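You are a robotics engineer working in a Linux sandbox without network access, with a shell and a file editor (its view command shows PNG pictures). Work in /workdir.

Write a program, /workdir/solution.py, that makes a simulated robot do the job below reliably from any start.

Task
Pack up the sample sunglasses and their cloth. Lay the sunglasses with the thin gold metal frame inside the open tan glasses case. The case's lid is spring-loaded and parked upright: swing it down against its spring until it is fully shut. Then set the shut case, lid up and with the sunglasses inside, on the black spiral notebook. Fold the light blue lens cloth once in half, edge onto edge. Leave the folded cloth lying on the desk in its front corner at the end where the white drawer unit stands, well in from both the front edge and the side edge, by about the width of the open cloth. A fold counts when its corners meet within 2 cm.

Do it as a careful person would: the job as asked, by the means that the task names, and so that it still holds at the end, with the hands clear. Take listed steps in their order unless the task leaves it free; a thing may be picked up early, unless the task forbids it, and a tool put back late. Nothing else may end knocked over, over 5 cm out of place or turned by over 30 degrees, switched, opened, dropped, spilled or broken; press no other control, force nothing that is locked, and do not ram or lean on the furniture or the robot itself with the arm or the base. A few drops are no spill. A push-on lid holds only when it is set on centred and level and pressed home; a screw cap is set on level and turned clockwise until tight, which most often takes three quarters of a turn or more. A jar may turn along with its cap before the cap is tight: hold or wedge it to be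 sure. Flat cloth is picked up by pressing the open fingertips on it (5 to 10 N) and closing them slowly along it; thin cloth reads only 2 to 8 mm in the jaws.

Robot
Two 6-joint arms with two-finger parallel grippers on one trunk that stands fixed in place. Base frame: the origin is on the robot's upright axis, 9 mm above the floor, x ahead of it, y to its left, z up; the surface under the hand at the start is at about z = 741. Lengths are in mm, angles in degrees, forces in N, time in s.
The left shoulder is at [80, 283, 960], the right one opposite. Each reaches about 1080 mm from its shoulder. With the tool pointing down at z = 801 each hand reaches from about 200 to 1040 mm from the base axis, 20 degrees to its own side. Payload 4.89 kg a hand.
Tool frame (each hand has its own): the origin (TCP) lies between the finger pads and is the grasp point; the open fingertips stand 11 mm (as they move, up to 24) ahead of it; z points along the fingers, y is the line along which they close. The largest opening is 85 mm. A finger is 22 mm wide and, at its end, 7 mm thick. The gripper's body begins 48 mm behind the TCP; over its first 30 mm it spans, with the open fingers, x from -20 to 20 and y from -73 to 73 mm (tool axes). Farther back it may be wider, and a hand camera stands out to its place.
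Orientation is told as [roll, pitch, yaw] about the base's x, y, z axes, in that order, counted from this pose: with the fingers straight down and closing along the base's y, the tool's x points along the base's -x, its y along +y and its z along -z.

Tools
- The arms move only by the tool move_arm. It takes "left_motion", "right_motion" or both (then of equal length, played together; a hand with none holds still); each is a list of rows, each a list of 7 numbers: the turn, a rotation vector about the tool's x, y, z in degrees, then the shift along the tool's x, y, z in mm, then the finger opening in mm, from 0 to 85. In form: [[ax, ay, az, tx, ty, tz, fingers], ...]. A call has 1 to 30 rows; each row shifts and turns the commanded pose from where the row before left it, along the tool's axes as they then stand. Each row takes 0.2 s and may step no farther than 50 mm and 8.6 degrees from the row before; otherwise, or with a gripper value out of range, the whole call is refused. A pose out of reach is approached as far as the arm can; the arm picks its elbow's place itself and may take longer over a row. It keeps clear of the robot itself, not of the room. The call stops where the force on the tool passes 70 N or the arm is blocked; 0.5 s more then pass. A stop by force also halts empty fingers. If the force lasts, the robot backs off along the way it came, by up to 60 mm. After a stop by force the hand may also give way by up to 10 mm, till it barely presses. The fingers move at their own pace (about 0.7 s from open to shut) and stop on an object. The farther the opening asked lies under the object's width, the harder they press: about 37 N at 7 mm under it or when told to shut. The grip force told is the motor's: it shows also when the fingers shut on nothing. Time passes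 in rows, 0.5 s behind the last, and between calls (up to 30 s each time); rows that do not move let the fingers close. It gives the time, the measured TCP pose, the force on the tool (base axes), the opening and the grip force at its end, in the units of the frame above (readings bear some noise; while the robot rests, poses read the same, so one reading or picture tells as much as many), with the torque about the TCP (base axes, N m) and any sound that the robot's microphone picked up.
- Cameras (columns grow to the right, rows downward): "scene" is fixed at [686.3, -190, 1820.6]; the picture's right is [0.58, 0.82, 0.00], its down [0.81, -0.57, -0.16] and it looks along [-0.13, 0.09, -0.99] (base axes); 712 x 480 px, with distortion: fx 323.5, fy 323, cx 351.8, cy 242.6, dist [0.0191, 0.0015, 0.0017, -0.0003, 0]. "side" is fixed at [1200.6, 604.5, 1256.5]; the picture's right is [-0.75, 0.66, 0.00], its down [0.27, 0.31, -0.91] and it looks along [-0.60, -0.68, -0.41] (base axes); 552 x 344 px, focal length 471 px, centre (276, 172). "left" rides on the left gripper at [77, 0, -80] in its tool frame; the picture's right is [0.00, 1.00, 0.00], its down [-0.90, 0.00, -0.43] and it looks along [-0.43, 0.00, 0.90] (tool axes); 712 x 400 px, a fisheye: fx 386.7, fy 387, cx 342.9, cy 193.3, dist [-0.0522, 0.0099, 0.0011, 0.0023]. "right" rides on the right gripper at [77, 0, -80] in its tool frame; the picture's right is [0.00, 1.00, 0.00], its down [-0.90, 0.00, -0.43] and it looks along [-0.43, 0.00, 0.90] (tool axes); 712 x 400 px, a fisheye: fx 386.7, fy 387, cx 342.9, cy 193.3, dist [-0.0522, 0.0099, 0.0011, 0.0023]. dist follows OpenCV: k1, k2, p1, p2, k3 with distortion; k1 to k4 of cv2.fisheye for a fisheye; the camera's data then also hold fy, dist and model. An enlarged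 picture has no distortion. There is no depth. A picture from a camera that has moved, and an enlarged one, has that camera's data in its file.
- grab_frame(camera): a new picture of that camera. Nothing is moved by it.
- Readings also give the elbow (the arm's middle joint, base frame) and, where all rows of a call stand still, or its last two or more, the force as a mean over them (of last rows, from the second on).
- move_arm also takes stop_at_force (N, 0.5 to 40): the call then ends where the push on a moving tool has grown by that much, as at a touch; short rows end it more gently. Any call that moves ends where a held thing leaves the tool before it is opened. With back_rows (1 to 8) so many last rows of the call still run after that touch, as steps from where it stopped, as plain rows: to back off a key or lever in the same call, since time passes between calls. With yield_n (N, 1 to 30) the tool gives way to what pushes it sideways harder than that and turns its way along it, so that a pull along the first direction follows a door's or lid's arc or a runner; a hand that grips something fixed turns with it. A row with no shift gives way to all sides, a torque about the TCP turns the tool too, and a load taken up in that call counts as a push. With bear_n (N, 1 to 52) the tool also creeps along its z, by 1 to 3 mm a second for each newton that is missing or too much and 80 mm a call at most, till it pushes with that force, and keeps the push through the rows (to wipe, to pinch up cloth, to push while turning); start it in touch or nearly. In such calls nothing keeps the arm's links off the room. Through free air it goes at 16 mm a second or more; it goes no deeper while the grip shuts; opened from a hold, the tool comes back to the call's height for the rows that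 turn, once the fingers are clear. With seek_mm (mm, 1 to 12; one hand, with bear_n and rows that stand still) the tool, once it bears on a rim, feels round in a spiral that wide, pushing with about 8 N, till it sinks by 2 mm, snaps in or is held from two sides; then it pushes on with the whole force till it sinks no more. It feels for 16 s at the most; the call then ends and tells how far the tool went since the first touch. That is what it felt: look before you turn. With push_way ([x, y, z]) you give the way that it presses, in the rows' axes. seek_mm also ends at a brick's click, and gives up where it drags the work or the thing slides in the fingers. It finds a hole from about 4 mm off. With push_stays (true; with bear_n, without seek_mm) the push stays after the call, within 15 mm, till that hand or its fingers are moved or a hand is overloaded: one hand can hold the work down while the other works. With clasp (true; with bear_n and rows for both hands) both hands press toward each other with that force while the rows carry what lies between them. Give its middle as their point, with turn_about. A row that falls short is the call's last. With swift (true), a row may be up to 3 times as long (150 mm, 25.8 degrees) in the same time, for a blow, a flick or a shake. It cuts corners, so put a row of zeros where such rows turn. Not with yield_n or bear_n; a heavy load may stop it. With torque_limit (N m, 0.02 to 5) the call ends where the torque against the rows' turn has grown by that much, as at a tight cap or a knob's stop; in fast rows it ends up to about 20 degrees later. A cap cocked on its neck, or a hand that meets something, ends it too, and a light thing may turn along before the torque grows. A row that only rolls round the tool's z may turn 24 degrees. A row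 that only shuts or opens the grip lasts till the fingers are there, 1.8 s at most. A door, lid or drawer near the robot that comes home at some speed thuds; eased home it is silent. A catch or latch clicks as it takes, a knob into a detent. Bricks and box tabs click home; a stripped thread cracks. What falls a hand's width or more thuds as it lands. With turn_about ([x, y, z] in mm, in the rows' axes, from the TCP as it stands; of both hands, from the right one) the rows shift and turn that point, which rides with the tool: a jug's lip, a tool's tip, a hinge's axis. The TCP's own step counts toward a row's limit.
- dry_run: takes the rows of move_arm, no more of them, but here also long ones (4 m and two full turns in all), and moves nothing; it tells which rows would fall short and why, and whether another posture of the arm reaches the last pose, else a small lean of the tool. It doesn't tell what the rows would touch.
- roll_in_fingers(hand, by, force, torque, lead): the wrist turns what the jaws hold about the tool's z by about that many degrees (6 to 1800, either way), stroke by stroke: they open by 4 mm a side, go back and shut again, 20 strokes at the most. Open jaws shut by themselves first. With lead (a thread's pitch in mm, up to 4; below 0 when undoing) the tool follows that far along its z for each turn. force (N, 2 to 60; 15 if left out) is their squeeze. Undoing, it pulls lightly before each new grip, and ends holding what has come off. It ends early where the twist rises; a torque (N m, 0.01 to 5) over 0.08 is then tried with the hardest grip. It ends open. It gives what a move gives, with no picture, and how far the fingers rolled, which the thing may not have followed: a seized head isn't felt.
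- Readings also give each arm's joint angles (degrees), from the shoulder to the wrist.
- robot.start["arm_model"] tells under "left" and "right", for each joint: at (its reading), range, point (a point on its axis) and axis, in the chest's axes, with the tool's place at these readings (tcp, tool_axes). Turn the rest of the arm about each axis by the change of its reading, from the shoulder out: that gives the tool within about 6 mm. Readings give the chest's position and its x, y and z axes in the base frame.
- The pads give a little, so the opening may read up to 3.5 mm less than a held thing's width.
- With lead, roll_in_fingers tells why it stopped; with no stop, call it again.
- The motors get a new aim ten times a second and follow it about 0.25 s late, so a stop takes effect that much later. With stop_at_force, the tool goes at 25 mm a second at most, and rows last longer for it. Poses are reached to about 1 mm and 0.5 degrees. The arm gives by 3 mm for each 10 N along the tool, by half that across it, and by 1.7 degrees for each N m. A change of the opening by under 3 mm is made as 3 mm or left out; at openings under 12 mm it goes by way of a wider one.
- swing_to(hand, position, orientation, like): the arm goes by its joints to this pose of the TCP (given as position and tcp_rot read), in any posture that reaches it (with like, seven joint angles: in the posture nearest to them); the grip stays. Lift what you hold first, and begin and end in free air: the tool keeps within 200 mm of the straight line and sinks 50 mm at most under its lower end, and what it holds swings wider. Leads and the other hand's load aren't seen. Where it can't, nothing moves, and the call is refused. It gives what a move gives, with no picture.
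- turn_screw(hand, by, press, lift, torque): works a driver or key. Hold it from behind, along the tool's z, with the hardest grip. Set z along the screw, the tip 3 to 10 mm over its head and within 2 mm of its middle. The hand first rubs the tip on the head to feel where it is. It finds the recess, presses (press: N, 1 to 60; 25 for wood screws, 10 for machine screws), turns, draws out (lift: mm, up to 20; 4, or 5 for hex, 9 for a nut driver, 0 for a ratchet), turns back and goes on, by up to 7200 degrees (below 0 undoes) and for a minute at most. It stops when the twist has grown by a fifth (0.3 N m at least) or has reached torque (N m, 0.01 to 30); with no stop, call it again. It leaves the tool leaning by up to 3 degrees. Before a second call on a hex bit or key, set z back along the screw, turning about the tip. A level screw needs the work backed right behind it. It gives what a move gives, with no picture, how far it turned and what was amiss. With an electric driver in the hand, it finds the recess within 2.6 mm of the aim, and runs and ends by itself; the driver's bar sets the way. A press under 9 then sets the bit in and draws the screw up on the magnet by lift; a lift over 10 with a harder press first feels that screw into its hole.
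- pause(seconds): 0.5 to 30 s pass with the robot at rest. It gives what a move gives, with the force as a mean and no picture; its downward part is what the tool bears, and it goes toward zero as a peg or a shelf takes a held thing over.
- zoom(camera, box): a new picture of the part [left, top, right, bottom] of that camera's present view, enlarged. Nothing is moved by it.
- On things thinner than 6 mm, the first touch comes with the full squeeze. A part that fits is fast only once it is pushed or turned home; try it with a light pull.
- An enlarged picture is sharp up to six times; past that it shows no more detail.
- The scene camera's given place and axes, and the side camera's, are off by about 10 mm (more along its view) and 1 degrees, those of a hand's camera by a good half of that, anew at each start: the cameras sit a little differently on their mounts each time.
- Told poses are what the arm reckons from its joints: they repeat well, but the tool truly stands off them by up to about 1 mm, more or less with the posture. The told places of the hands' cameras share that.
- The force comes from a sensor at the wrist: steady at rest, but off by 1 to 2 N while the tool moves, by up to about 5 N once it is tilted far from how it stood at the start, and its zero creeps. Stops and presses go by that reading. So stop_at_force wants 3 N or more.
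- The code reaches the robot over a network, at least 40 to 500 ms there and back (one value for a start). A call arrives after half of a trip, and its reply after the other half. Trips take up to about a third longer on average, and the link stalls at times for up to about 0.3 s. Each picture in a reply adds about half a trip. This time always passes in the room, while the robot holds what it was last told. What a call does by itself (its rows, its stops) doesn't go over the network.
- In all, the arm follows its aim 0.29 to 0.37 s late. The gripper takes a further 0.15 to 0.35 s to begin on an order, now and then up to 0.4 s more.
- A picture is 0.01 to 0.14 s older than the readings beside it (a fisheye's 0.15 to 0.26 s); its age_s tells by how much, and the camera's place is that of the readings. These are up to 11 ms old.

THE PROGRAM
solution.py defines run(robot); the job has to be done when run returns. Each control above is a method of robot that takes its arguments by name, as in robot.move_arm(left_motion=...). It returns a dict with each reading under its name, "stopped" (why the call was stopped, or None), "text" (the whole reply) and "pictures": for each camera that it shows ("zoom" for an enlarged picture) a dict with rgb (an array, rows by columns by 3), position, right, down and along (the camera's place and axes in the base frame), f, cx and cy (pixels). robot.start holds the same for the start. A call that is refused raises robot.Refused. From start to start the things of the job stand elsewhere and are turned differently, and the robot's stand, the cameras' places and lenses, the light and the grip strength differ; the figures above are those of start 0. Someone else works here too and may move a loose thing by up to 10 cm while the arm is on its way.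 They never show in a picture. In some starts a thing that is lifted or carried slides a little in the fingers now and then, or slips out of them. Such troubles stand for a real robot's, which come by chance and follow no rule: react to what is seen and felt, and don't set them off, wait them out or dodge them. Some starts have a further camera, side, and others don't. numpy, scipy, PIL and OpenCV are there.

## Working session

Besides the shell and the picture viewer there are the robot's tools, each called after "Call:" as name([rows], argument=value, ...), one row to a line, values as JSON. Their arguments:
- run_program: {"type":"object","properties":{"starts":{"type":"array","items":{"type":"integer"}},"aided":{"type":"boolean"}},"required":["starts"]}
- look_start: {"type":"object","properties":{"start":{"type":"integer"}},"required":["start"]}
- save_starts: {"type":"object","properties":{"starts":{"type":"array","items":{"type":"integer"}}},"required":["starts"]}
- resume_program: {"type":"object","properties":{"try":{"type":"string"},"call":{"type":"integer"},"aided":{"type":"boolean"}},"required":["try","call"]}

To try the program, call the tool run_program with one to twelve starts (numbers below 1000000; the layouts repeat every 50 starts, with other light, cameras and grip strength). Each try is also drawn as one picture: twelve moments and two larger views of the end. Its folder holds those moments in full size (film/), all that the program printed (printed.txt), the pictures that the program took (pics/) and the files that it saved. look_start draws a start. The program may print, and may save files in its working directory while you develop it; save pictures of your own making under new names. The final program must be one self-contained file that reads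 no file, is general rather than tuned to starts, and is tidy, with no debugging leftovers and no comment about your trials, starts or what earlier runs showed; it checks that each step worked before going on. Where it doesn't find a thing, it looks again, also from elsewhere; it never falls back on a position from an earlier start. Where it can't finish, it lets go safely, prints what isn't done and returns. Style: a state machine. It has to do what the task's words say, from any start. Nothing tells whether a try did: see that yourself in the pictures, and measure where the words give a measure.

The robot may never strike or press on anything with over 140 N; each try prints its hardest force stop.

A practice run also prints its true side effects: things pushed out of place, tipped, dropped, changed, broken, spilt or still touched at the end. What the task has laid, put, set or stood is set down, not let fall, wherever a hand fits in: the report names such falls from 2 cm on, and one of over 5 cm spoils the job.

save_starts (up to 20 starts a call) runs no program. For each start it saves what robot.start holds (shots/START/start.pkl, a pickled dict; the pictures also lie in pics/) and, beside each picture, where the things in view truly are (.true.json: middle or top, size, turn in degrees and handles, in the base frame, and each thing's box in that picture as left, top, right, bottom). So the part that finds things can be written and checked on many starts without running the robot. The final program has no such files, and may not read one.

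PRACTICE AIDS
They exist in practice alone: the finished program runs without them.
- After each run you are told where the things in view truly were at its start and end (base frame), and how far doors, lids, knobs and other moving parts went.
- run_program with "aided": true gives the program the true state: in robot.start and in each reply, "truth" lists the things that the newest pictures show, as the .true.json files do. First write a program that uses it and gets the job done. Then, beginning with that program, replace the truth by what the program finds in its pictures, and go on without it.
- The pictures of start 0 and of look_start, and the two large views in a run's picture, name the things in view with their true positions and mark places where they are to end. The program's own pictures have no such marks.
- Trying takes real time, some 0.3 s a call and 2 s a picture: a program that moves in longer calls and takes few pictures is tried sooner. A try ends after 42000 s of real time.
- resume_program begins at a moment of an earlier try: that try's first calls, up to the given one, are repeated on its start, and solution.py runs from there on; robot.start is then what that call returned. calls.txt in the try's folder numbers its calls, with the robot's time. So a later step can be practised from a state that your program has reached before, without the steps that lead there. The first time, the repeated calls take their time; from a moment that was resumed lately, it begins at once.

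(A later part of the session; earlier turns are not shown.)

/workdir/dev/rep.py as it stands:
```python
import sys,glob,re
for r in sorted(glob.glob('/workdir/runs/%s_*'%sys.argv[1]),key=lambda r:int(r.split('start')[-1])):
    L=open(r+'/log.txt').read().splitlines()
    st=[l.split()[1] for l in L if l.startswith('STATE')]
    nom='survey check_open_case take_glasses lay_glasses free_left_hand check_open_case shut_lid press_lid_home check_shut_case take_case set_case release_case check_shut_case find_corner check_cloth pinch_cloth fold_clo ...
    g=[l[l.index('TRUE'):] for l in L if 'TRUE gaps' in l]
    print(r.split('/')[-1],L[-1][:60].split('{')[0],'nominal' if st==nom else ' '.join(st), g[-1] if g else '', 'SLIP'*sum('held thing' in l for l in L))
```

Call:
run_program(starts=[611,7000,631,632,633,634,635,636,637,638,639,603])

```text
start 611: the program ran to its end; ended at 301 s after 140 calls; force stops 0; side effects: none; picture: runs/054_start611/film.png
truly, at the start (base frame, mm): gold sunglasses middle [321.0, 493.0, 772.0], turned -10.0 degrees; tan case top [495.0, 395.0, 758.0], turned -103.0 degrees; tan case lid middle [554.0, 381.0, 814.0], turned to 100.0 degrees (shut 0.0, open 100.0); tan glasses case middle [495.0, 395.0, 767.0], turned -103.0 degrees; notebook middle [438.0, 131.0, 762.0], turned 35.0 degrees; lens cloth middle [517.0, -76.0, 756.0], its own corners [[430.0, -16.0, 756.0], [457.0, -164.0, 756.0], [605.0, -136.0, 756.0], [577.0, 12.0, 756.0]], 100% lying open; desk right corner top [518.0, -81.0, 756.0], turned -83.0 degrees; gold sunglasses outer arm middle [335.0, 504.0, 758.0], turned to 1.2 degrees (shut 0.0, open 86.0); gold sunglasses inner arm middle [310.0, 506.0, 763.0], turned to -0.0 degrees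 (shut 0.0, open 86.0); eraser middle [696.0, 116.0, 762.0], turned -13.0 degrees; caliper slide middle [705.0, 10.0, 759.0], slid to 0.0 (shut 0.0, open 150.0); caliper middle [710.0, -58.0, 758.0], turned -83.0 degrees; black felt pen cap middle [734.0, 269.0, 762.0], turned -114.0 degrees
truly, at the end (base frame, mm): gold sunglasses middle [435.0, 135.0, 787.0], turned -57.0 degrees; tan case top [437.0, 134.0, 771.0], turned 125.0 degrees; tan case lid middle [437.0, 134.0, 806.0], turned to -0.0 degrees (shut 0.0, open 100.0); tan glasses case middle [437.0, 134.0, 780.0], turned 125.0 degrees; notebook middle [438.0, 131.0, 762.0], turned 35.0 degrees; lens cloth middle [501.0, -80.0, 757.0], its own corners [[522.0, -2.0, 756.0], [550.0, -144.0, 766.0], [551.0, -147.0, 756.0], [522.0, 0.0, 756.0]], 52% lying open; desk right corner top [518.0, -81.0, 756.0], turned -83.0 degrees; gold sunglasses outer arm middle [453.0, 133.0, 774.0], turned to 1.3 degrees (shut 0.0, open 86.0); black felt pen cap middle [734.0, 269.0, 762.0], turned -114.0 degrees
truly, parts that move: tan case lid turns from 0 (shut) to 100 (open) degrees: 100 at the start, -0 to 100 on the way, -0 at the end; gold sunglasses outer arm turns from 0 (shut) to 86 (open) degrees: 1.2 at the start, 0.9 to 4.4 on the way, 1.3 at the end; gold sunglasses inner arm turns from 0 (shut) to 86 (open) degrees: -0 at the start, -0 to 1.1 on the way, -0 at the end; caliper slide slides from 0 (shut) to 150 (open) mm: 0 at the start, 0 to 0 on the way, 0 at the end; ruler roller turns from 0 (shut) to 360 (open) degrees: 0.1 at the start, 0.1 to 0.1 on the way, 0.1 at the end

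start 7000: the program ran to its end; ended at 227 s after 107 calls; force stops 0; side effects: none; picture: runs/054_start7000/film.png
truly, at the start (base frame, mm): gold sunglasses middle [586.0, 128.0, 762.0], turned 158.0 degrees; tan case top [567.0, 251.0, 748.0], turned -165.0 degrees; tan case lid middle [583.0, 192.0, 804.0], turned to 100.0 degrees (shut 0.0, open 100.0); tan glasses case middle [567.0, 251.0, 757.0], turned -165.0 degrees; notebook middle [522.0, -20.0, 752.0], turned 80.0 degrees; lens cloth middle [508.0, -211.0, 746.0], its own corners [[432.0, -138.0, 746.0], [435.0, -288.0, 746.0], [585.0, -284.0, 746.0], [581.0, -134.0, 746.0]], 100% lying open; desk right corner top [508.0, -216.0, 746.0], turned -92.0 degrees; gold sunglasses outer arm middle [570.0, 120.0, 749.0], turned to 1.2 degrees (shut 0.0, open 86.0); caliper slide middle [708.0, -156.0, 749.0], slid to 0.0 (shut 0.0, open 150.0); gold sunglasses inner arm middle [594.0, 113.0, 753.0], turned to -0.0 degrees (shut 0.0, open 86.0); caliper middle [702.0, -223.0, 748.0], turned -92.0 degrees; eraser middle [716.0, -50.0, 752.0], turned -22.0 degrees; black felt pen cap middle [778.0, 96.0, 753.0], turned -123.0 degrees; ruler roller middle [902.0, 195.0, 755.0], turned to 0.1 degrees (shut 0.0, open 360.0)
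truly, at the end (base frame, mm): gold sunglasses middle [518.0, -23.0, 778.0], turned 173.0 degrees; tan case top [519.0, -19.0, 761.0], turned 170.0 degrees; tan case lid middle [519.0, -19.0, 796.0], turned to -0.0 degrees (shut 0.0, open 100.0); tan glasses case middle [519.0, -19.0, 770.0], turned 170.0 degrees; notebook middle [522.0, -20.0, 752.0], turned 80.0 degrees; lens cloth middle [504.0, -211.0, 748.0], its own corners [[537.0, -138.0, 746.0], [543.0, -281.0, 747.0], [543.0, -285.0, 746.0], [536.0, -135.0, 746.0]], 53% lying open; desk right corner top [508.0, -216.0, 746.0], turned -92.0 degrees; caliper middle [702.0, -223.0, 748.0], turned -92.0 degrees; caliper slide middle [708.0, -156.0, 749.0], slid to 0.0 (shut 0.0, open 150.0)
truly, parts that move: tan case lid turns from 0 (shut) to 100 (open) degrees: 100 at the start, -0 to 100 on the way, -0 at the end; gold sunglasses outer arm turns from 0 (shut) to 86 (open) degrees: 1.2 at the start, 1.2 to 1.6 on the way, 1.3 at the end; caliper slide slides from 0 (shut) to 150 (open) mm: 0 at the start, 0 to 0 on the way, 0 at the end; gold sunglasses inner arm turns from 0 (shut) to 86 (open) degrees: -0 at the start, -0 to -0 on the way, -0 at the end; ruler roller turns from 0 (shut) to 360 (open) degrees: 0.1 at the start, 0.1 to 0.1 on the way, 0.1 at the end

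start 631: the program ran to its end; ended at 215 s after 101 calls; force stops 0; side effects: none; picture: runs/054_start631/film.png
truly, at the start (base frame, mm): gold sunglasses middle [400.0, 417.0, 764.0], turned 40.0 degrees; tan case top [528.0, 213.0, 750.0], turned -167.0 degrees; tan case lid middle [542.0, 153.0, 806.0], turned to 100.0 degrees (shut 0.0, open 100.0); tan glasses case middle [528.0, 213.0, 759.0], turned -167.0 degrees; notebook middle [464.0, 21.0, 754.0], turned 12.0 degrees; lens cloth middle [483.0, -236.0, 748.0], its own corners [[407.0, -163.0, 748.0], [409.0, -312.0, 748.0], [559.0, -310.0, 748.0], [557.0, -160.0, 748.0]], 100% lying open; desk right corner top [483.0, -241.0, 748.0], turned -93.0 degrees; caliper slide middle [683.0, -184.0, 751.0], slid to 0.0 (shut 0.0, open 150.0); caliper middle [676.0, -251.0, 750.0], turned -93.0 degrees; eraser middle [692.0, -78.0, 754.0], turned -23.0 degrees; gold sunglasses outer arm middle [400.0, 435.0, 750.0], turned to 1.2 degrees (shut 0.0, open 86.0); black felt pen cap middle [756.0, 67.0, 754.0], turned -123.0 degrees; black felt pen middle [920.0, 404.0, 753.0], turned -52.0 degrees; sunglasses sketch middle [913.0, 507.0, 748.0], its own corners [[741.0, 548.0, 748.0], [829.0, 351.0, 748.0], [1084.0, 465.0, 748.0], [996.0, 662.0, 748.0]], 100% lying open
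truly, at the end (base frame, mm): gold sunglasses middle [475.0, 22.0, 779.0], turned 104.0 degrees; tan case top [467.0, 18.0, 763.0], turned -79.0 degrees; tan case lid middle [467.0, 18.0, 798.0], turned to -0.0 degrees (shut 0.0, open 100.0); tan glasses case middle [467.0, 18.0, 772.0], turned -79.0 degrees; notebook middle [464.0, 21.0, 754.0], turned 12.0 degrees; lens cloth middle [479.0, -237.0, 750.0], its own corners [[514.0, -165.0, 748.0], [516.0, -308.0, 748.0], [516.0, -312.0, 748.0], [514.0, -162.0, 748.0]], 53% lying open; desk right corner top [483.0, -241.0, 748.0], turned -93.0 degrees; caliper middle [676.0, -251.0, 750.0], turned -93.0 degrees; caliper slide middle [683.0, -184.0, 751.0], slid to 0.0 (shut 0.0, open 150.0)
truly, parts that move: tan case lid turns from 0 (shut) to 100 (open) degrees: 100 at the start, -0 to 100 on the way, -0 at the end; caliper slide slides from 0 (shut) to 150 (open) mm: 0 at the start, 0 to 0 on the way, 0 at the end; gold sunglasses outer arm turns from 0 (shut) to 86 (open) degrees: 1.2 at the start, 1.2 to 1.5 on the way, 1.3 at the end; gold sunglasses inner arm turns from 0 (shut) to 86 (open) degrees: -0 at the start, -0 to -0 on the way, -0 at the end; ruler roller turns from 0 (shut) to 360 (open) degrees: 0.1 at the start, 0.1 to 0.1 on the way, 0.1 at the end

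start 632: the program ran to its end; ended at 196 s after 101 calls; force stops 0; side effects: none; picture: runs/054_start632/film.png
truly, at the start (base frame, mm): gold sunglasses middle [373.0, 508.0, 765.0], turned -158.0 degrees; tan case top [536.0, 288.0, 751.0], turned -135.0 degrees; tan case lid middle [579.0, 245.0, 807.0], turned to 100.0 degrees (shut 0.0, open 100.0); tan glasses case middle [536.0, 288.0, 759.0], turned -135.0 degrees; notebook middle [465.0, 74.0, 755.0], turned -6.0 degrees; lens cloth middle [486.0, -142.0, 749.0], its own corners [[406.0, -73.0, 749.0], [417.0, -223.0, 749.0], [566.0, -212.0, 749.0], [556.0, -62.0, 749.0]], 100% lying open; desk right corner top [486.0, -147.0, 748.0], turned -90.0 degrees; eraser middle [686.0, 28.0, 755.0], turned -20.0 degrees; caliper slide middle [683.0, -78.0, 752.0], slid to 0.0 (shut 0.0, open 150.0); gold sunglasses inner arm middle [389.0, 502.0, 756.0], turned to -0.0 degrees (shut 0.0, open 86.0); gold sunglasses outer arm middle [367.0, 490.0, 751.0], turned to 1.2 degrees (shut 0.0, open 86.0); caliper middle [680.0, -146.0, 751.0], turned -90.0 degrees; black felt pen cap middle [741.0, 176.0, 755.0], turned -120.0 degrees
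truly, at the end (base frame, mm): gold sunglasses middle [476.0, 75.0, 780.0], turned -95.0 degrees; tan case top [467.0, 72.0, 764.0], turned -96.0 degrees; tan case lid middle [467.0, 72.0, 798.0], turned to -0.0 degrees (shut 0.0, open 100.0); tan glasses case middle [467.0, 72.0, 772.0], turned -96.0 degrees; notebook middle [465.0, 74.0, 755.0], turned -6.0 degrees; lens cloth middle [481.0, -143.0, 750.0], its own corners [[510.0, -68.0, 749.0], [524.0, -211.0, 749.0], [525.0, -214.0, 749.0], [509.0, -65.0, 749.0]], 52% lying open; desk right corner top [486.0, -147.0, 748.0], turned -90.0 degrees; gold sunglasses inner arm middle [488.0, 86.0, 771.0], turned to -0.0 degrees (shut 0.0, open 86.0); gold sunglasses outer arm middle [488.0, 61.0, 766.0], turned to 1.2 degrees (shut 0.0, open 86.0)
truly, parts that move: tan case lid turns from 0 (shut) to 100 (open) degrees: 100 at the start, -0 to 100 on the way, -0 at the end; caliper slide slides from 0 (shut) to 150 (open) mm: 0 at the start, 0 to 0 on the way, 0 at the end; gold sunglasses inner arm turns from 0 (shut) to 86 (open) degrees: -0 at the start, -0 to -0 on the way, -0 at the end; gold sunglasses outer arm turns from 0 (shut) to 86 (open) degrees: 1.2 at the start, 1.2 to 1.7 on the way, 1.2 at the end; ruler roller turns from 0 (shut) to 360 (open) degrees: 0.1 at the start, 0.1 to 0.1 on the way, 0.1 at the end

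start 633: the program ran to its end; ended at 233 s after 101 calls; force stops 0; side effects: none; picture: runs/054_start633/film.png
truly, at the start (base frame, mm): gold sunglasses middle [307.0, 159.0, 776.0], turned -80.0 degrees; tan case top [437.0, 350.0, 762.0], turned -103.0 degrees; tan case lid middle [497.0, 335.0, 818.0], turned to 100.0 degrees (shut 0.0, open 100.0); tan glasses case middle [437.0, 350.0, 770.0], turned -103.0 degrees; notebook middle [447.0, 19.0, 766.0], turned 5.0 degrees; lens cloth middle [493.0, -177.0, 760.0], its own corners [[407.0, -115.0, 760.0], [430.0, -263.0, 760.0], [579.0, -240.0, 760.0], [556.0, -92.0, 760.0]], 100% lying open; desk right corner top [493.0, -182.0, 759.0], turned -85.0 degrees; caliper slide middle [684.0, -98.0, 763.0], slid to 0.0 (shut 0.0, open 150.0); eraser middle [678.0, 8.0, 766.0], turned -15.0 degrees; caliper middle [687.0, -165.0, 762.0], turned -85.0 degrees; black felt pen cap middle [721.0, 161.0, 766.0], turned -115.0 degrees; ruler roller middle [832.0, 274.0, 768.0], turned to 0.1 degrees (shut 0.0, open 360.0); rolling ruler middle [849.0, 286.0, 770.0], turned -56.0 degrees; black felt pen middle [837.0, 517.0, 765.0], turned -44.0 degrees; sports frame study sheet middle [899.0, 333.0, 760.0], its own corners [[748.0, 423.0, 760.0], [773.0, 209.0, 760.0], [1051.0, 242.0, 760.0], [1025.0, 456.0, 760.0]], 100% lying open; sunglasses sketch middle [816.0, 618.0, 760.0], its own corners [[640.0, 635.0, 760.0], [755.0, 453.0, 760.0], [992.0, 601.0, 760.0], [877.0, 784.0, 760.0]], 100% lying open
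truly, at the end (base frame, mm): gold sunglasses middle [449.0, 17.0, 791.0], turned 96.0 degrees; tan case top [448.0, 17.0, 775.0], turned -86.0 degrees; tan case lid middle [448.0, 17.0, 809.0], turned to -0.0 degrees (shut 0.0, open 100.0); tan glasses case middle [448.0, 17.0, 783.0], turned -86.0 degrees; notebook middle [447.0, 19.0, 766.0], turned 5.0 degrees; lens cloth middle [487.0, -179.0, 761.0], its own corners [[510.0, -103.0, 760.0], [535.0, -243.0, 760.0], [535.0, -247.0, 760.0], [510.0, -99.0, 760.0]], 53% lying open; desk right corner top [493.0, -182.0, 759.0], turned -85.0 degrees; caliper middle [687.0, -165.0, 762.0], turned -85.0 degrees
truly, parts that move: tan case lid turns from 0 (shut) to 100 (open) degrees: 100 at the start, -0 to 100 on the way, -0 at the end; caliper slide slides from 0 (shut) to 150 (open) mm: 0 at the start, 0 to 0 on the way, 0 at the end; ruler roller turns from 0 (shut) to 360 (open) degrees: 0.1 at the start, 0.1 to 0.1 on the way, 0.1 at the end; gold sunglasses inner arm turns from 0 (shut) to 86 (open) degrees: -0 at the start, -0 to -0 on the way, -0 at the end; gold sunglasses outer arm turns from 0 (shut) to 86 (open) degrees: 1.2 at the start, 1.2 to 1.5 on the way, 1.3 at the end

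start 634: the program ran to its end; ended at 200 s after 101 calls; force stops 0; side effects: none; picture: runs/054_start634/film.png
truly, at the start (base frame, mm): gold sunglasses middle [348.0, 376.0, 772.0], turned -121.0 degrees; tan case top [528.0, 498.0, 759.0], turned -137.0 degrees; tan case lid middle [569.0, 453.0, 815.0], turned to 100.0 degrees (shut 0.0, open 100.0); tan glasses case middle [528.0, 498.0, 767.0], turned -137.0 degrees; notebook middle [476.0, 107.0, 763.0], turned -81.0 degrees; lens cloth middle [539.0, -106.0, 757.0], its own corners [[453.0, -44.0, 757.0], [477.0, -192.0, 757.0], [625.0, -167.0, 757.0], [600.0, -19.0, 757.0]], 100% lying open; desk right corner top [539.0, -111.0, 756.0], turned -85.0 degrees; caliper slide middle [729.0, -24.0, 759.0], slid to 0.0 (shut 0.0, open 150.0); eraser middle [722.0, 83.0, 763.0], turned -15.0 degrees; caliper middle [732.0, -91.0, 759.0], turned -85.0 degrees; gold sunglasses inner arm middle [364.0, 382.0, 764.0], turned to -0.0 degrees (shut 0.0, open 86.0); gold sunglasses outer arm middle [353.0, 359.0, 759.0], turned to 1.2 degrees (shut 0.0, open 86.0); black felt pen cap middle [763.0, 235.0, 763.0], turned -115.0 degrees
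truly, at the end (base frame, mm): gold sunglasses middle [478.0, 103.0, 788.0], turned -168.0 degrees; tan case top [475.0, 106.0, 772.0], turned -171.0 degrees; tan case lid middle [475.0, 106.0, 806.0], turned to -0.0 degrees (shut 0.0, open 100.0); tan glasses case middle [475.0, 106.0, 780.0], turned -171.0 degrees; notebook middle [476.0, 107.0, 763.0], turned -81.0 degrees; lens cloth middle [530.0, -108.0, 758.0], its own corners [[553.0, -30.0, 757.0], [580.0, -171.0, 757.0], [580.0, -174.0, 757.0], [551.0, -27.0, 757.0]], 53% lying open; desk right corner top [539.0, -111.0, 756.0], turned -85.0 degrees; gold sunglasses outer arm middle [469.0, 87.0, 774.0], turned to 1.2 degrees (shut 0.0, open 86.0); black felt pen cap middle [763.0, 235.0, 763.0], turned -115.0 degrees
truly, parts that move: tan case lid turns from 0 (shut) to 100 (open) degrees: 100 at the start, -0 to 100 on the way, -0 at the end; caliper slide slides from 0 (shut) to 150 (open) mm: 0 at the start, 0 to 0 on the way, 0 at the end; gold sunglasses inner arm turns from 0 (shut) to 86 (open) degrees: -0 at the start, -0 to 0.1 on the way, -0 at the end; gold sunglasses outer arm turns from 0 (shut) to 86 (open) degrees: 1.2 at the start, 1.2 to 1.5 on the way, 1.2 at the end; ruler roller turns from 0 (shut) to 360 (open) degrees: 0.1 at the start, 0.1 to 0.1 on the way, 0.1 at the end

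start 635: the program ran to its end; ended at 211 s after 101 calls; force stops 0; side effects: none; picture: runs/054_start635/film.png
truly, at the start (base frame, mm): gold sunglasses middle [377.0, 306.0, 760.0], turned 137.0 degrees; tan case top [537.0, 366.0, 746.0], turned -128.0 degrees; tan case lid middle [585.0, 328.0, 802.0], turned to 100.0 degrees (shut 0.0, open 100.0); tan glasses case middle [537.0, 366.0, 755.0], turned -128.0 degrees; notebook middle [459.0, 33.0, 750.0], turned -172.0 degrees; lens cloth middle [537.0, -163.0, 744.0], its own corners [[450.0, -103.0, 744.0], [477.0, -250.0, 744.0], [625.0, -223.0, 744.0], [598.0, -75.0, 744.0]], 100% lying open; desk right corner top [538.0, -168.0, 744.0], turned -83.0 degrees; caliper slide middle [726.0, -77.0, 747.0], slid to 0.0 (shut 0.0, open 150.0); eraser middle [717.0, 29.0, 750.0], turned -13.0 degrees; caliper middle [731.0, -145.0, 746.0], turned -83.0 degrees; gold sunglasses inner arm middle [379.0, 289.0, 751.0], turned to -0.0 degrees (shut 0.0, open 86.0); gold sunglasses outer arm middle [359.0, 304.0, 747.0], turned to 1.2 degrees (shut 0.0, open 86.0); black felt pen cap middle [755.0, 182.0, 751.0], turned -114.0 degrees
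truly, at the end (base frame, mm): gold sunglasses middle [464.0, 32.0, 776.0], turned -79.0 degrees; tan case top [459.0, 31.0, 759.0], turned -82.0 degrees; tan case lid middle [459.0, 31.0, 794.0], turned to -0.0 degrees (shut 0.0, open 100.0); tan glasses case middle [459.0, 31.0, 768.0], turned -82.0 degrees; notebook middle [459.0, 33.0, 750.0], turned -172.0 degrees; lens cloth middle [533.0, -163.0, 746.0], its own corners [[553.0, -85.0, 745.0], [583.0, -225.0, 745.0], [584.0, -229.0, 744.0], [552.0, -82.0, 744.0]], 53% lying open; desk right corner top [538.0, -168.0, 744.0], turned -83.0 degrees
truly, parts that move: tan case lid turns from 0 (shut) to 100 (open) degrees: 100 at the start, -0 to 100 on the way, -0 at the end; caliper slide slides from 0 (shut) to 150 (open) mm: 0 at the start, 0 to 0 on the way, 0 at the end; gold sunglasses inner arm turns from 0 (shut) to 86 (open) degrees: -0 at the start, -0 to 2.2 on the way, -0 at the end; gold sunglasses outer arm turns from 0 (shut) to 86 (open) degrees: 1.2 at the start, 1.2 to 7.8 on the way, 1.2 at the end; ruler roller turns from 0 (shut) to 360 (open) degrees: 0.1 at the start, 0.1 to 0.1 on the way, 0.1 at the end

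start 636: the program ran to its end; ended at 195 s after 106 calls; force stops 0; side effects: none; picture: runs/054_start636/film.png
truly, at the start (base frame, mm): gold sunglasses middle [501.0, 256.0, 757.0], turned 83.0 degrees; tan case top [491.0, 419.0, 744.0], turned -159.0 degrees; tan case lid middle [512.0, 362.0, 799.0], turned to 100.0 degrees (shut 0.0, open 100.0); tan glasses case middle [491.0, 419.0, 752.0], turned -159.0 degrees; notebook middle [470.0, 53.0, 748.0], turned 79.0 degrees; lens cloth middle [458.0, -189.0, 741.0], its own corners [[375.0, -123.0, 741.0], [391.0, -272.0, 741.0], [540.0, -255.0, 741.0], [524.0, -106.0, 741.0]], 100% lying open; desk right corner top [458.0, -194.0, 741.0], turned -88.0 degrees; eraser middle [651.0, -11.0, 747.0], turned -18.0 degrees; caliper slide middle [652.0, -118.0, 744.0], slid to 0.0 (shut 0.0, open 150.0); caliper middle [652.0, -185.0, 744.0], turned -88.0 degrees; black felt pen cap middle [700.0, 139.0, 748.0], turned -118.0 degrees; gold sunglasses outer arm middle [489.0, 270.0, 744.0], turned to 1.2 degrees (shut 0.0, open 86.0); gold sunglasses inner arm middle [488.0, 245.0, 749.0], turned to -0.0 degrees (shut 0.0, open 86.0)
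truly, at the end (base frame, mm): gold sunglasses middle [470.0, 52.0, 773.0], turned -11.0 degrees; tan case top [470.0, 54.0, 757.0], turned 169.0 degrees; tan case lid middle [470.0, 54.0, 791.0], turned to -0.0 degrees (shut 0.0, open 100.0); tan glasses case middle [470.0, 54.0, 765.0], turned 169.0 degrees; notebook middle [470.0, 53.0, 748.0], turned 79.0 degrees; lens cloth middle [453.0, -190.0, 743.0], its own corners [[482.0, -114.0, 742.0], [497.0, -257.0, 742.0], [497.0, -261.0, 741.0], [481.0, -111.0, 741.0]], 53% lying open; desk right corner top [458.0, -194.0, 741.0], turned -88.0 degrees; caliper middle [652.0, -185.0, 744.0], turned -88.0 degrees; caliper slide middle [652.0, -118.0, 744.0], slid to 0.0 (shut 0.0, open 150.0)
truly, parts that move: tan case lid turns from 0 (shut) to 100 (open) degrees: 100 at the start, -0 to 100 on the way, -0 at the end; caliper slide slides from 0 (shut) to 150 (open) mm: 0 at the start, 0 to 0 on the way, 0 at the end; gold sunglasses outer arm turns from 0 (shut) to 86 (open) degrees: 1.2 at the start, 1.2 to 1.6 on the way, 1.3 at the end; gold sunglasses inner arm turns from 0 (shut) to 86 (open) degrees: -0 at the start, -0 to -0 on the way, -0 at the end; ruler roller turns from 0 (shut) to 360 (open) degrees: 0.1 at the start, 0.1 to 0.1 on the way, 0.1 at the end

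start 637: the program ran to its end; ended at 201 s after 108 calls; force stops 0; side effects: none; picture: runs/054_start637/film.png
truly, at the start (base frame, mm): gold sunglasses middle [469.0, 306.0, 767.0], turned 174.0 degrees; tan case top [542.0, 170.0, 753.0], turned -164.0 degrees; tan case lid middle [559.0, 111.0, 809.0], turned to 100.0 degrees (shut 0.0, open 100.0); tan glasses case middle [542.0, 170.0, 762.0], turned -164.0 degrees; notebook middle [411.0, -10.0, 757.0], turned 77.0 degrees; lens cloth middle [509.0, -234.0, 751.0], its own corners [[432.0, -161.0, 751.0], [436.0, -311.0, 751.0], [586.0, -307.0, 751.0], [582.0, -157.0, 751.0]], 100% lying open; desk right corner top [509.0, -239.0, 751.0], turned -93.0 degrees; gold sunglasses inner arm middle [480.0, 294.0, 758.0], turned to -0.0 degrees (shut 0.0, open 86.0); gold sunglasses outer arm middle [455.0, 294.0, 754.0], turned to 1.2 degrees (shut 0.0, open 86.0); caliper slide middle [708.0, -180.0, 754.0], slid to 0.0 (shut 0.0, open 150.0); eraser middle [717.0, -74.0, 757.0], turned -23.0 degrees; caliper middle [702.0, -247.0, 753.0], turned -93.0 degrees; black felt pen cap middle [779.0, 72.0, 758.0], turned -123.0 degrees
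truly, at the end (base frame, mm): gold sunglasses middle [411.0, -9.0, 783.0], turned 170.0 degrees; tan case top [410.0, -8.0, 766.0], turned 167.0 degrees; tan case lid middle [410.0, -8.0, 801.0], turned to -0.0 degrees (shut 0.0, open 100.0); tan glasses case middle [410.0, -8.0, 775.0], turned 167.0 degrees; notebook middle [411.0, -10.0, 757.0], turned 77.0 degrees; lens cloth middle [500.0, -235.0, 753.0], its own corners [[533.0, -161.0, 751.0], [540.0, -306.0, 758.0], [540.0, -309.0, 751.0], [533.0, -159.0, 751.0]], 52% lying open; desk right corner top [509.0, -239.0, 751.0], turned -93.0 degrees; caliper middle [702.0, -247.0, 753.0], turned -93.0 degrees; caliper slide middle [708.0, -180.0, 754.0], slid to 0.0 (shut 0.0, open 150.0)
truly, parts that move: tan case lid turns from 0 (shut) to 100 (open) degrees: 100 at the start, -0 to 100 on the way, -0 at the end; gold sunglasses inner arm turns from 0 (shut) to 86 (open) degrees: -0 at the start, -0 to -0 on the way, -0 at the end; gold sunglasses outer arm turns from 0 (shut) to 86 (open) degrees: 1.2 at the start, 1.2 to 1.5 on the way, 1.2 at the end; caliper slide slides from 0 (shut) to 150 (open) mm: 0 at the start, 0 to 0 on the way, 0 at the end; ruler roller turns from 0 (shut) to 360 (open) degrees: 0.1 at the start, 0.1 to 0.1 on the way, 0.1 at the end

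start 638: the program ran to its end; ended at 201 s after 101 calls; force stops 0; side effects: none; picture: runs/054_start638/film.png
truly, at the start (base frame, mm): gold sunglasses middle [355.0, 219.0, 771.0], turned -105.0 degrees; tan case top [516.0, 254.0, 757.0], turned -130.0 degrees; tan case lid middle [563.0, 214.0, 813.0], turned to 100.0 degrees (shut 0.0, open 100.0); tan glasses case middle [516.0, 254.0, 765.0], turned -130.0 degrees; notebook middle [439.0, -16.0, 761.0], turned -62.0 degrees; lens cloth middle [477.0, -242.0, 755.0], its own corners [[399.0, -170.0, 755.0], [405.0, -320.0, 755.0], [555.0, -315.0, 755.0], [549.0, -165.0, 755.0]], 100% lying open; desk right corner top [477.0, -247.0, 754.0], turned -92.0 degrees; eraser middle [683.0, -79.0, 761.0], turned -22.0 degrees; caliper slide middle [676.0, -185.0, 758.0], slid to 0.0 (shut 0.0, open 150.0); caliper middle [671.0, -253.0, 757.0], turned -92.0 degrees; gold sunglasses inner arm middle [369.0, 229.0, 762.0], turned to -0.0 degrees (shut 0.0, open 86.0); black felt pen cap middle [743.0, 67.0, 761.0], turned -122.0 degrees; gold sunglasses outer arm middle [365.0, 204.0, 757.0], turned to 1.2 degrees (shut 0.0, open 86.0)
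truly, at the end (base frame, mm): gold sunglasses middle [444.0, -23.0, 786.0], turned -150.0 degrees; tan case top [439.0, -19.0, 770.0], turned -152.0 degrees; tan case lid middle [439.0, -19.0, 804.0], turned to -0.0 degrees (shut 0.0, open 100.0); tan glasses case middle [439.0, -19.0, 778.0], turned -152.0 degrees; notebook middle [439.0, -16.0, 761.0], turned -62.0 degrees; lens cloth middle [471.0, -243.0, 756.0], its own corners [[503.0, -170.0, 755.0], [510.0, -312.0, 755.0], [511.0, -316.0, 755.0], [503.0, -167.0, 755.0]], 53% lying open; desk right corner top [477.0, -247.0, 754.0], turned -92.0 degrees; caliper middle [671.0, -253.0, 757.0], turned -92.0 degrees; caliper slide middle [676.0, -185.0, 758.0], slid to 0.0 (shut 0.0, open 150.0)
truly, parts that move: tan case lid turns from 0 (shut) to 100 (open) degrees: 100 at the start, -0 to 100 on the way, -0 at the end; caliper slide slides from 0 (shut) to 150 (open) mm: 0 at the start, 0 to 0 on the way, 0 at the end; gold sunglasses inner arm turns from 0 (shut) to 86 (open) degrees: -0 at the start, -0 to -0 on the way, -0 at the end; gold sunglasses outer arm turns from 0 (shut) to 86 (open) degrees: 1.2 at the start, 1.2 to 1.8 on the way, 1.2 at the end; ruler roller turns from 0 (shut) to 360 (open) degrees: 0.1 at the start, 0.1 to 0.1 on the way, 0.1 at the end

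start 639: the program ran to its end; ended at 238 s after 101 calls; force stops 0; side effects: none; picture: runs/054_start639/film.png
truly, at the start (base frame, mm): gold sunglasses middle [358.0, 302.0, 758.0], turned 163.0 degrees; tan case top [533.0, 404.0, 744.0], turned -117.0 degrees; tan case lid middle [587.0, 376.0, 800.0], turned to 100.0 degrees (shut 0.0, open 100.0); tan glasses case middle [533.0, 404.0, 753.0], turned -117.0 degrees; notebook middle [556.0, 72.0, 748.0], turned -173.0 degrees; lens cloth middle [499.0, -147.0, 742.0], its own corners [[418.0, -79.0, 742.0], [431.0, -228.0, 742.0], [580.0, -215.0, 742.0], [567.0, -65.0, 742.0]], 100% lying open; desk right corner top [499.0, -152.0, 742.0], turned -89.0 degrees; caliper slide middle [694.0, -79.0, 745.0], slid to 0.0 (shut 0.0, open 150.0); caliper middle [693.0, -147.0, 744.0], turned -89.0 degrees; eraser middle [696.0, 27.0, 748.0], turned -19.0 degrees; gold sunglasses inner arm middle [367.0, 288.0, 749.0], turned to -0.0 degrees (shut 0.0, open 86.0); black felt pen middle [887.0, 525.0, 747.0], turned -47.0 degrees; gold sunglasses outer arm middle [342.0, 293.0, 744.0], turned to 1.2 degrees (shut 0.0, open 86.0); ruler roller middle [866.0, 283.0, 751.0], turned to 0.1 degrees (shut 0.0, open 360.0); sunglasses sketch middle [872.0, 627.0, 742.0], its own corners [[698.0, 655.0, 742.0], [800.0, 465.0, 742.0], [1046.0, 598.0, 742.0], [944.0, 788.0, 742.0]], 100% lying open; rolling ruler middle [884.0, 293.0, 752.0], turned -59.0 degrees
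truly, at the end (base frame, mm): gold sunglasses middle [559.0, 70.0, 773.0], turned -81.0 degrees; tan case top [555.0, 68.0, 757.0], turned -83.0 degrees; tan case lid middle [555.0, 68.0, 792.0], turned to -0.0 degrees (shut 0.0, open 100.0); tan glasses case middle [555.0, 68.0, 766.0], turned -83.0 degrees; notebook middle [556.0, 72.0, 748.0], turned -173.0 degrees; lens cloth middle [492.0, -147.0, 744.0], its own corners [[520.0, -72.0, 742.0], [535.0, -214.0, 742.0], [536.0, -218.0, 742.0], [520.0, -69.0, 742.0]], 53% lying open; desk right corner top [499.0, -152.0, 742.0], turned -89.0 degrees; gold sunglasses inner arm middle [568.0, 84.0, 765.0], turned to -0.0 degrees (shut 0.0, open 86.0)
truly, parts that move: tan case lid turns from 0 (shut) to 100 (open) degrees: 100 at the start, -0 to 100 on the way, -0 at the end; caliper slide slides from 0 (shut) to 150 (open) mm: 0 at the start, 0 to 0 on the way, 0 at the end; gold sunglasses inner arm turns from 0 (shut) to 86 (open) degrees: -0 at the start, -0 to -0 on the way, -0 at the end; gold sunglasses outer arm turns from 0 (shut) to 86 (open) degrees: 1.2 at the start, 1.2 to 1.5 on the way, 1.3 at the end; ruler roller turns from 0 (shut) to 360 (open) degrees: 0.1 at the start, 0.1 to 0.1 on the way, 0.1 at the end

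start 603: the program ran to its end; ended at 195 s after 101 calls; force stops 0; side effects: none; picture: runs/054_start603/film.png
truly, at the start (base frame, mm): gold sunglasses middle [347.0, 315.0, 760.0], turned -122.0 degrees; tan case top [541.0, 215.0, 747.0], turned -141.0 degrees; tan case lid middle [580.0, 168.0, 802.0], turned to 100.0 degrees (shut 0.0, open 100.0); tan glasses case middle [541.0, 215.0, 755.0], turned -141.0 degrees; notebook middle [452.0, -24.0, 751.0], turned 74.0 degrees; lens cloth middle [446.0, -207.0, 744.0], its own corners [[374.0, -130.0, 744.0], [369.0, -279.0, 744.0], [518.0, -285.0, 745.0], [524.0, -135.0, 744.0]], 100% lying open; desk right corner top [446.0, -212.0, 744.0], turned -96.0 degrees; caliper middle [639.0, -232.0, 747.0], turned -96.0 degrees; caliper slide middle [648.0, -165.0, 747.0], slid to 0.0 (shut 0.0, open 150.0); eraser middle [663.0, -59.0, 750.0], turned -26.0 degrees; black felt pen cap middle [734.0, 82.0, 751.0], turned -126.0 degrees; ruler roller middle [864.0, 173.0, 753.0], turned to 0.1 degrees (shut 0.0, open 360.0); rolling ruler middle [883.0, 182.0, 754.0], turned -67.0 degrees; black felt pen middle [914.0, 411.0, 750.0], turned -55.0 degrees; gold sunglasses inner arm middle [363.0, 320.0, 752.0], turned to -0.0 degrees (shut 0.0, open 86.0); gold sunglasses outer arm middle [352.0, 298.0, 747.0], turned to 1.2 degrees (shut 0.0, open 86.0)
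truly, at the end (base frame, mm): gold sunglasses middle [453.0, -27.0, 776.0], turned 164.0 degrees; tan case top [451.0, -22.0, 760.0], turned 164.0 degrees; tan case lid middle [451.0, -22.0, 794.0], turned to -0.0 degrees (shut 0.0, open 100.0); tan glasses case middle [451.0, -22.0, 768.0], turned 164.0 degrees; notebook middle [452.0, -24.0, 751.0], turned 74.0 degrees; lens cloth middle [439.0, -208.0, 747.0], its own corners [[479.0, -138.0, 745.0], [474.0, -277.0, 744.0], [469.0, -286.0, 745.0], [480.0, -137.0, 744.0]], 52% lying open; desk right corner top [446.0, -212.0, 744.0], turned -96.0 degrees; caliper middle [639.0, -232.0, 747.0], turned -96.0 degrees; caliper slide middle [648.0, -165.0, 747.0], slid to 0.0 (shut 0.0, open 150.0)
truly, parts that move: tan case lid turns from 0 (shut) to 100 (open) degrees: 100 at the start, -0 to 100 on the way, -0 at the end; caliper slide slides from 0 (shut) to 150 (open) mm: 0 at the start, 0 to 0 on the way, 0 at the end; ruler roller turns from 0 (shut) to 360 (open) degrees: 0.1 at the start, 0.1 to 0.1 on the way, 0.1 at the end; gold sunglasses inner arm turns from 0 (shut) to 86 (open) degrees: -0 at the start, -0 to -0 on the way, -0 at the end; gold sunglasses outer arm turns from 0 (shut) to 86 (open) degrees: 1.2 at the start, 1.2 to 1.6 on the way, 1.3 at the end
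```

```bash
cd /workdir && python3 dev/rep.py 054 2>&1 | cut -c1-330; grep -n "STATE take_case" runs/054_start611/log.txt; awk '/STATE take_case/{f=1} /STATE find_corner/{f=0} f' runs/054_start611/log.txt | cut -c1-200 | head -110
```

```text
054_start603 END 194.8  nominal  
054_start611 END 300.5  survey check_open_case take_glasses lay_glasses free_left_hand check_open_case take_glasses lay_glasses free_left_hand check_open_case centre_glasses check_open_case shut_lid press_lid_home check_shut_case take_case set_case release_case check_shut_case find_corner check_cloth pinch_cloth fold_cloth relea
054_start631 END 214.9  nominal  
054_start632 END 195.8  nominal  
054_start633 END 233.0  nominal  
054_start634 END 200.3  nominal  
054_start635 END 211.1  nominal  
054_start636 END 195.0  nominal  
054_start637 END 201.0  survey check_open_case take_glasses lay_glasses free_left_hand check_open_case shut_lid press_lid_home check_shut_case take_case set_case release_case check_shut_case find_corner check_cloth pinch_cloth fold_cloth release_cloth check_cloth check_corners check_cloth check_corners check_shut_case  
054_start638 END 201.1  nominal  
054_start639 END 238.2  nominal  
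054_start7000 END 226.7  nominal  
121:STATE take_case desk 756.8 100 
STATE take_case desk 756.8 100 
  182.1 r [439.8, -98.6, 1088.7] [0.0, -24.9, 89.9] F [1.4, 0.1, -0.7] open 85.2 0.0  
  185.9 l [507.1, 390.1, 921.7] [-0.2, 0.0, 77.2] F [-0.3, -0.4, 0.6] open 85.2 0.0  
   pic 22
   find shut case [506.5 390.6 756.8] 76.9 score 0.95 
  188.8 l [506.9, 390.7, 836.3] [-0.2, 0.0, 77.1] F [0.1, -0.6, 0.7] open 85.2 0.0  
   pic 23
   find shut case [506.9 393.3 756.8] 77.0 score 0.94 
  190.7 l [506.7, 393.3, 821.6] [0.4, 0.1, 76.7] F [-0.5, -0.7, 0.6] open 85.2 0.0  
  194.6 l [506.7, 393.3, 780.8] [0.1, -0.3, 76.7] F [-0.4, -0.1, 0.5] open 85.2 0.1 {'stop_at_force': 5} 
  197.3 l [506.7, 393.3, 780.9] [0.1, -0.3, 77.3] F [-0.1, 0.0, 0.9] open 76.8 23.2  
  199.5 l [506.4, 393.2, 820.2] [0.1, -0.3, 77.3] F [-0.4, 0.1, -1.7] open 76.8 22.7  
STATE set_case desk 756.8 100 
  204.9 l [438.8, 132.2, 820.8] [0.2, -0.3, -55.0] F [-0.3, 0.1, -1.0] open 76.8 23.4  
   pic 24
   find notebook [440.1 125.3 756.8] 125.4 score 0.66 
  209.5 l [438.9, 132.3, 793.8] [0.1, -0.3, -55.0] F [-0.4, -0.1, 1.5] open 76.8 23.1 {'stop_at_force': 6} stopped in row 16 (left hand): the force on the tool changed by as muc
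STATE release_case desk 756.8 100 
  211.7 l [438.8, 132.3, 793.9] [0.1, -0.3, -55.0] F [-0.4, 0.0, 0.6] open 85.2 0.0  
  213.9 l [438.4, 132.5, 838.8] [0.1, -0.3, -55.0] F [-0.3, 0.4, -0.3] open 85.2 0.1  
STATE check_shut_case desk 756.8 100 
  215.5 l [439.2, 132.0, 907.5] [0.1, -0.3, -55.0] F [-0.2, 0.2, -0.3] open 85.2 0.1  
  218.7 l [488.9, 132.6, 977.8] [0.2, 17.1, -0.1] F [-0.5, 0.4, -0.7] open 85.2 0.0  
   pic 25
   find shut case [437.4 134.2 769.8] 124.9 score 1.00 
   find notebook [439.3 132.1 756.8] 125.1 score 0.96 
  221.1 l [489.6, 132.0, 976.8] [-0.2, 16.8, -0.3] F [0.2, 0.9, 0.4] open 85.2 0.0  
   pic 26
   find shut case None
   find shut case [437.5 134.2 769.8] 124.9 score 1.00 
  224.6 l [478.6, 400.0, 1056.7] [0.2, 0.1, 0.2] F [0.0, -0.2, -0.4] open 85.2 0.1  
```

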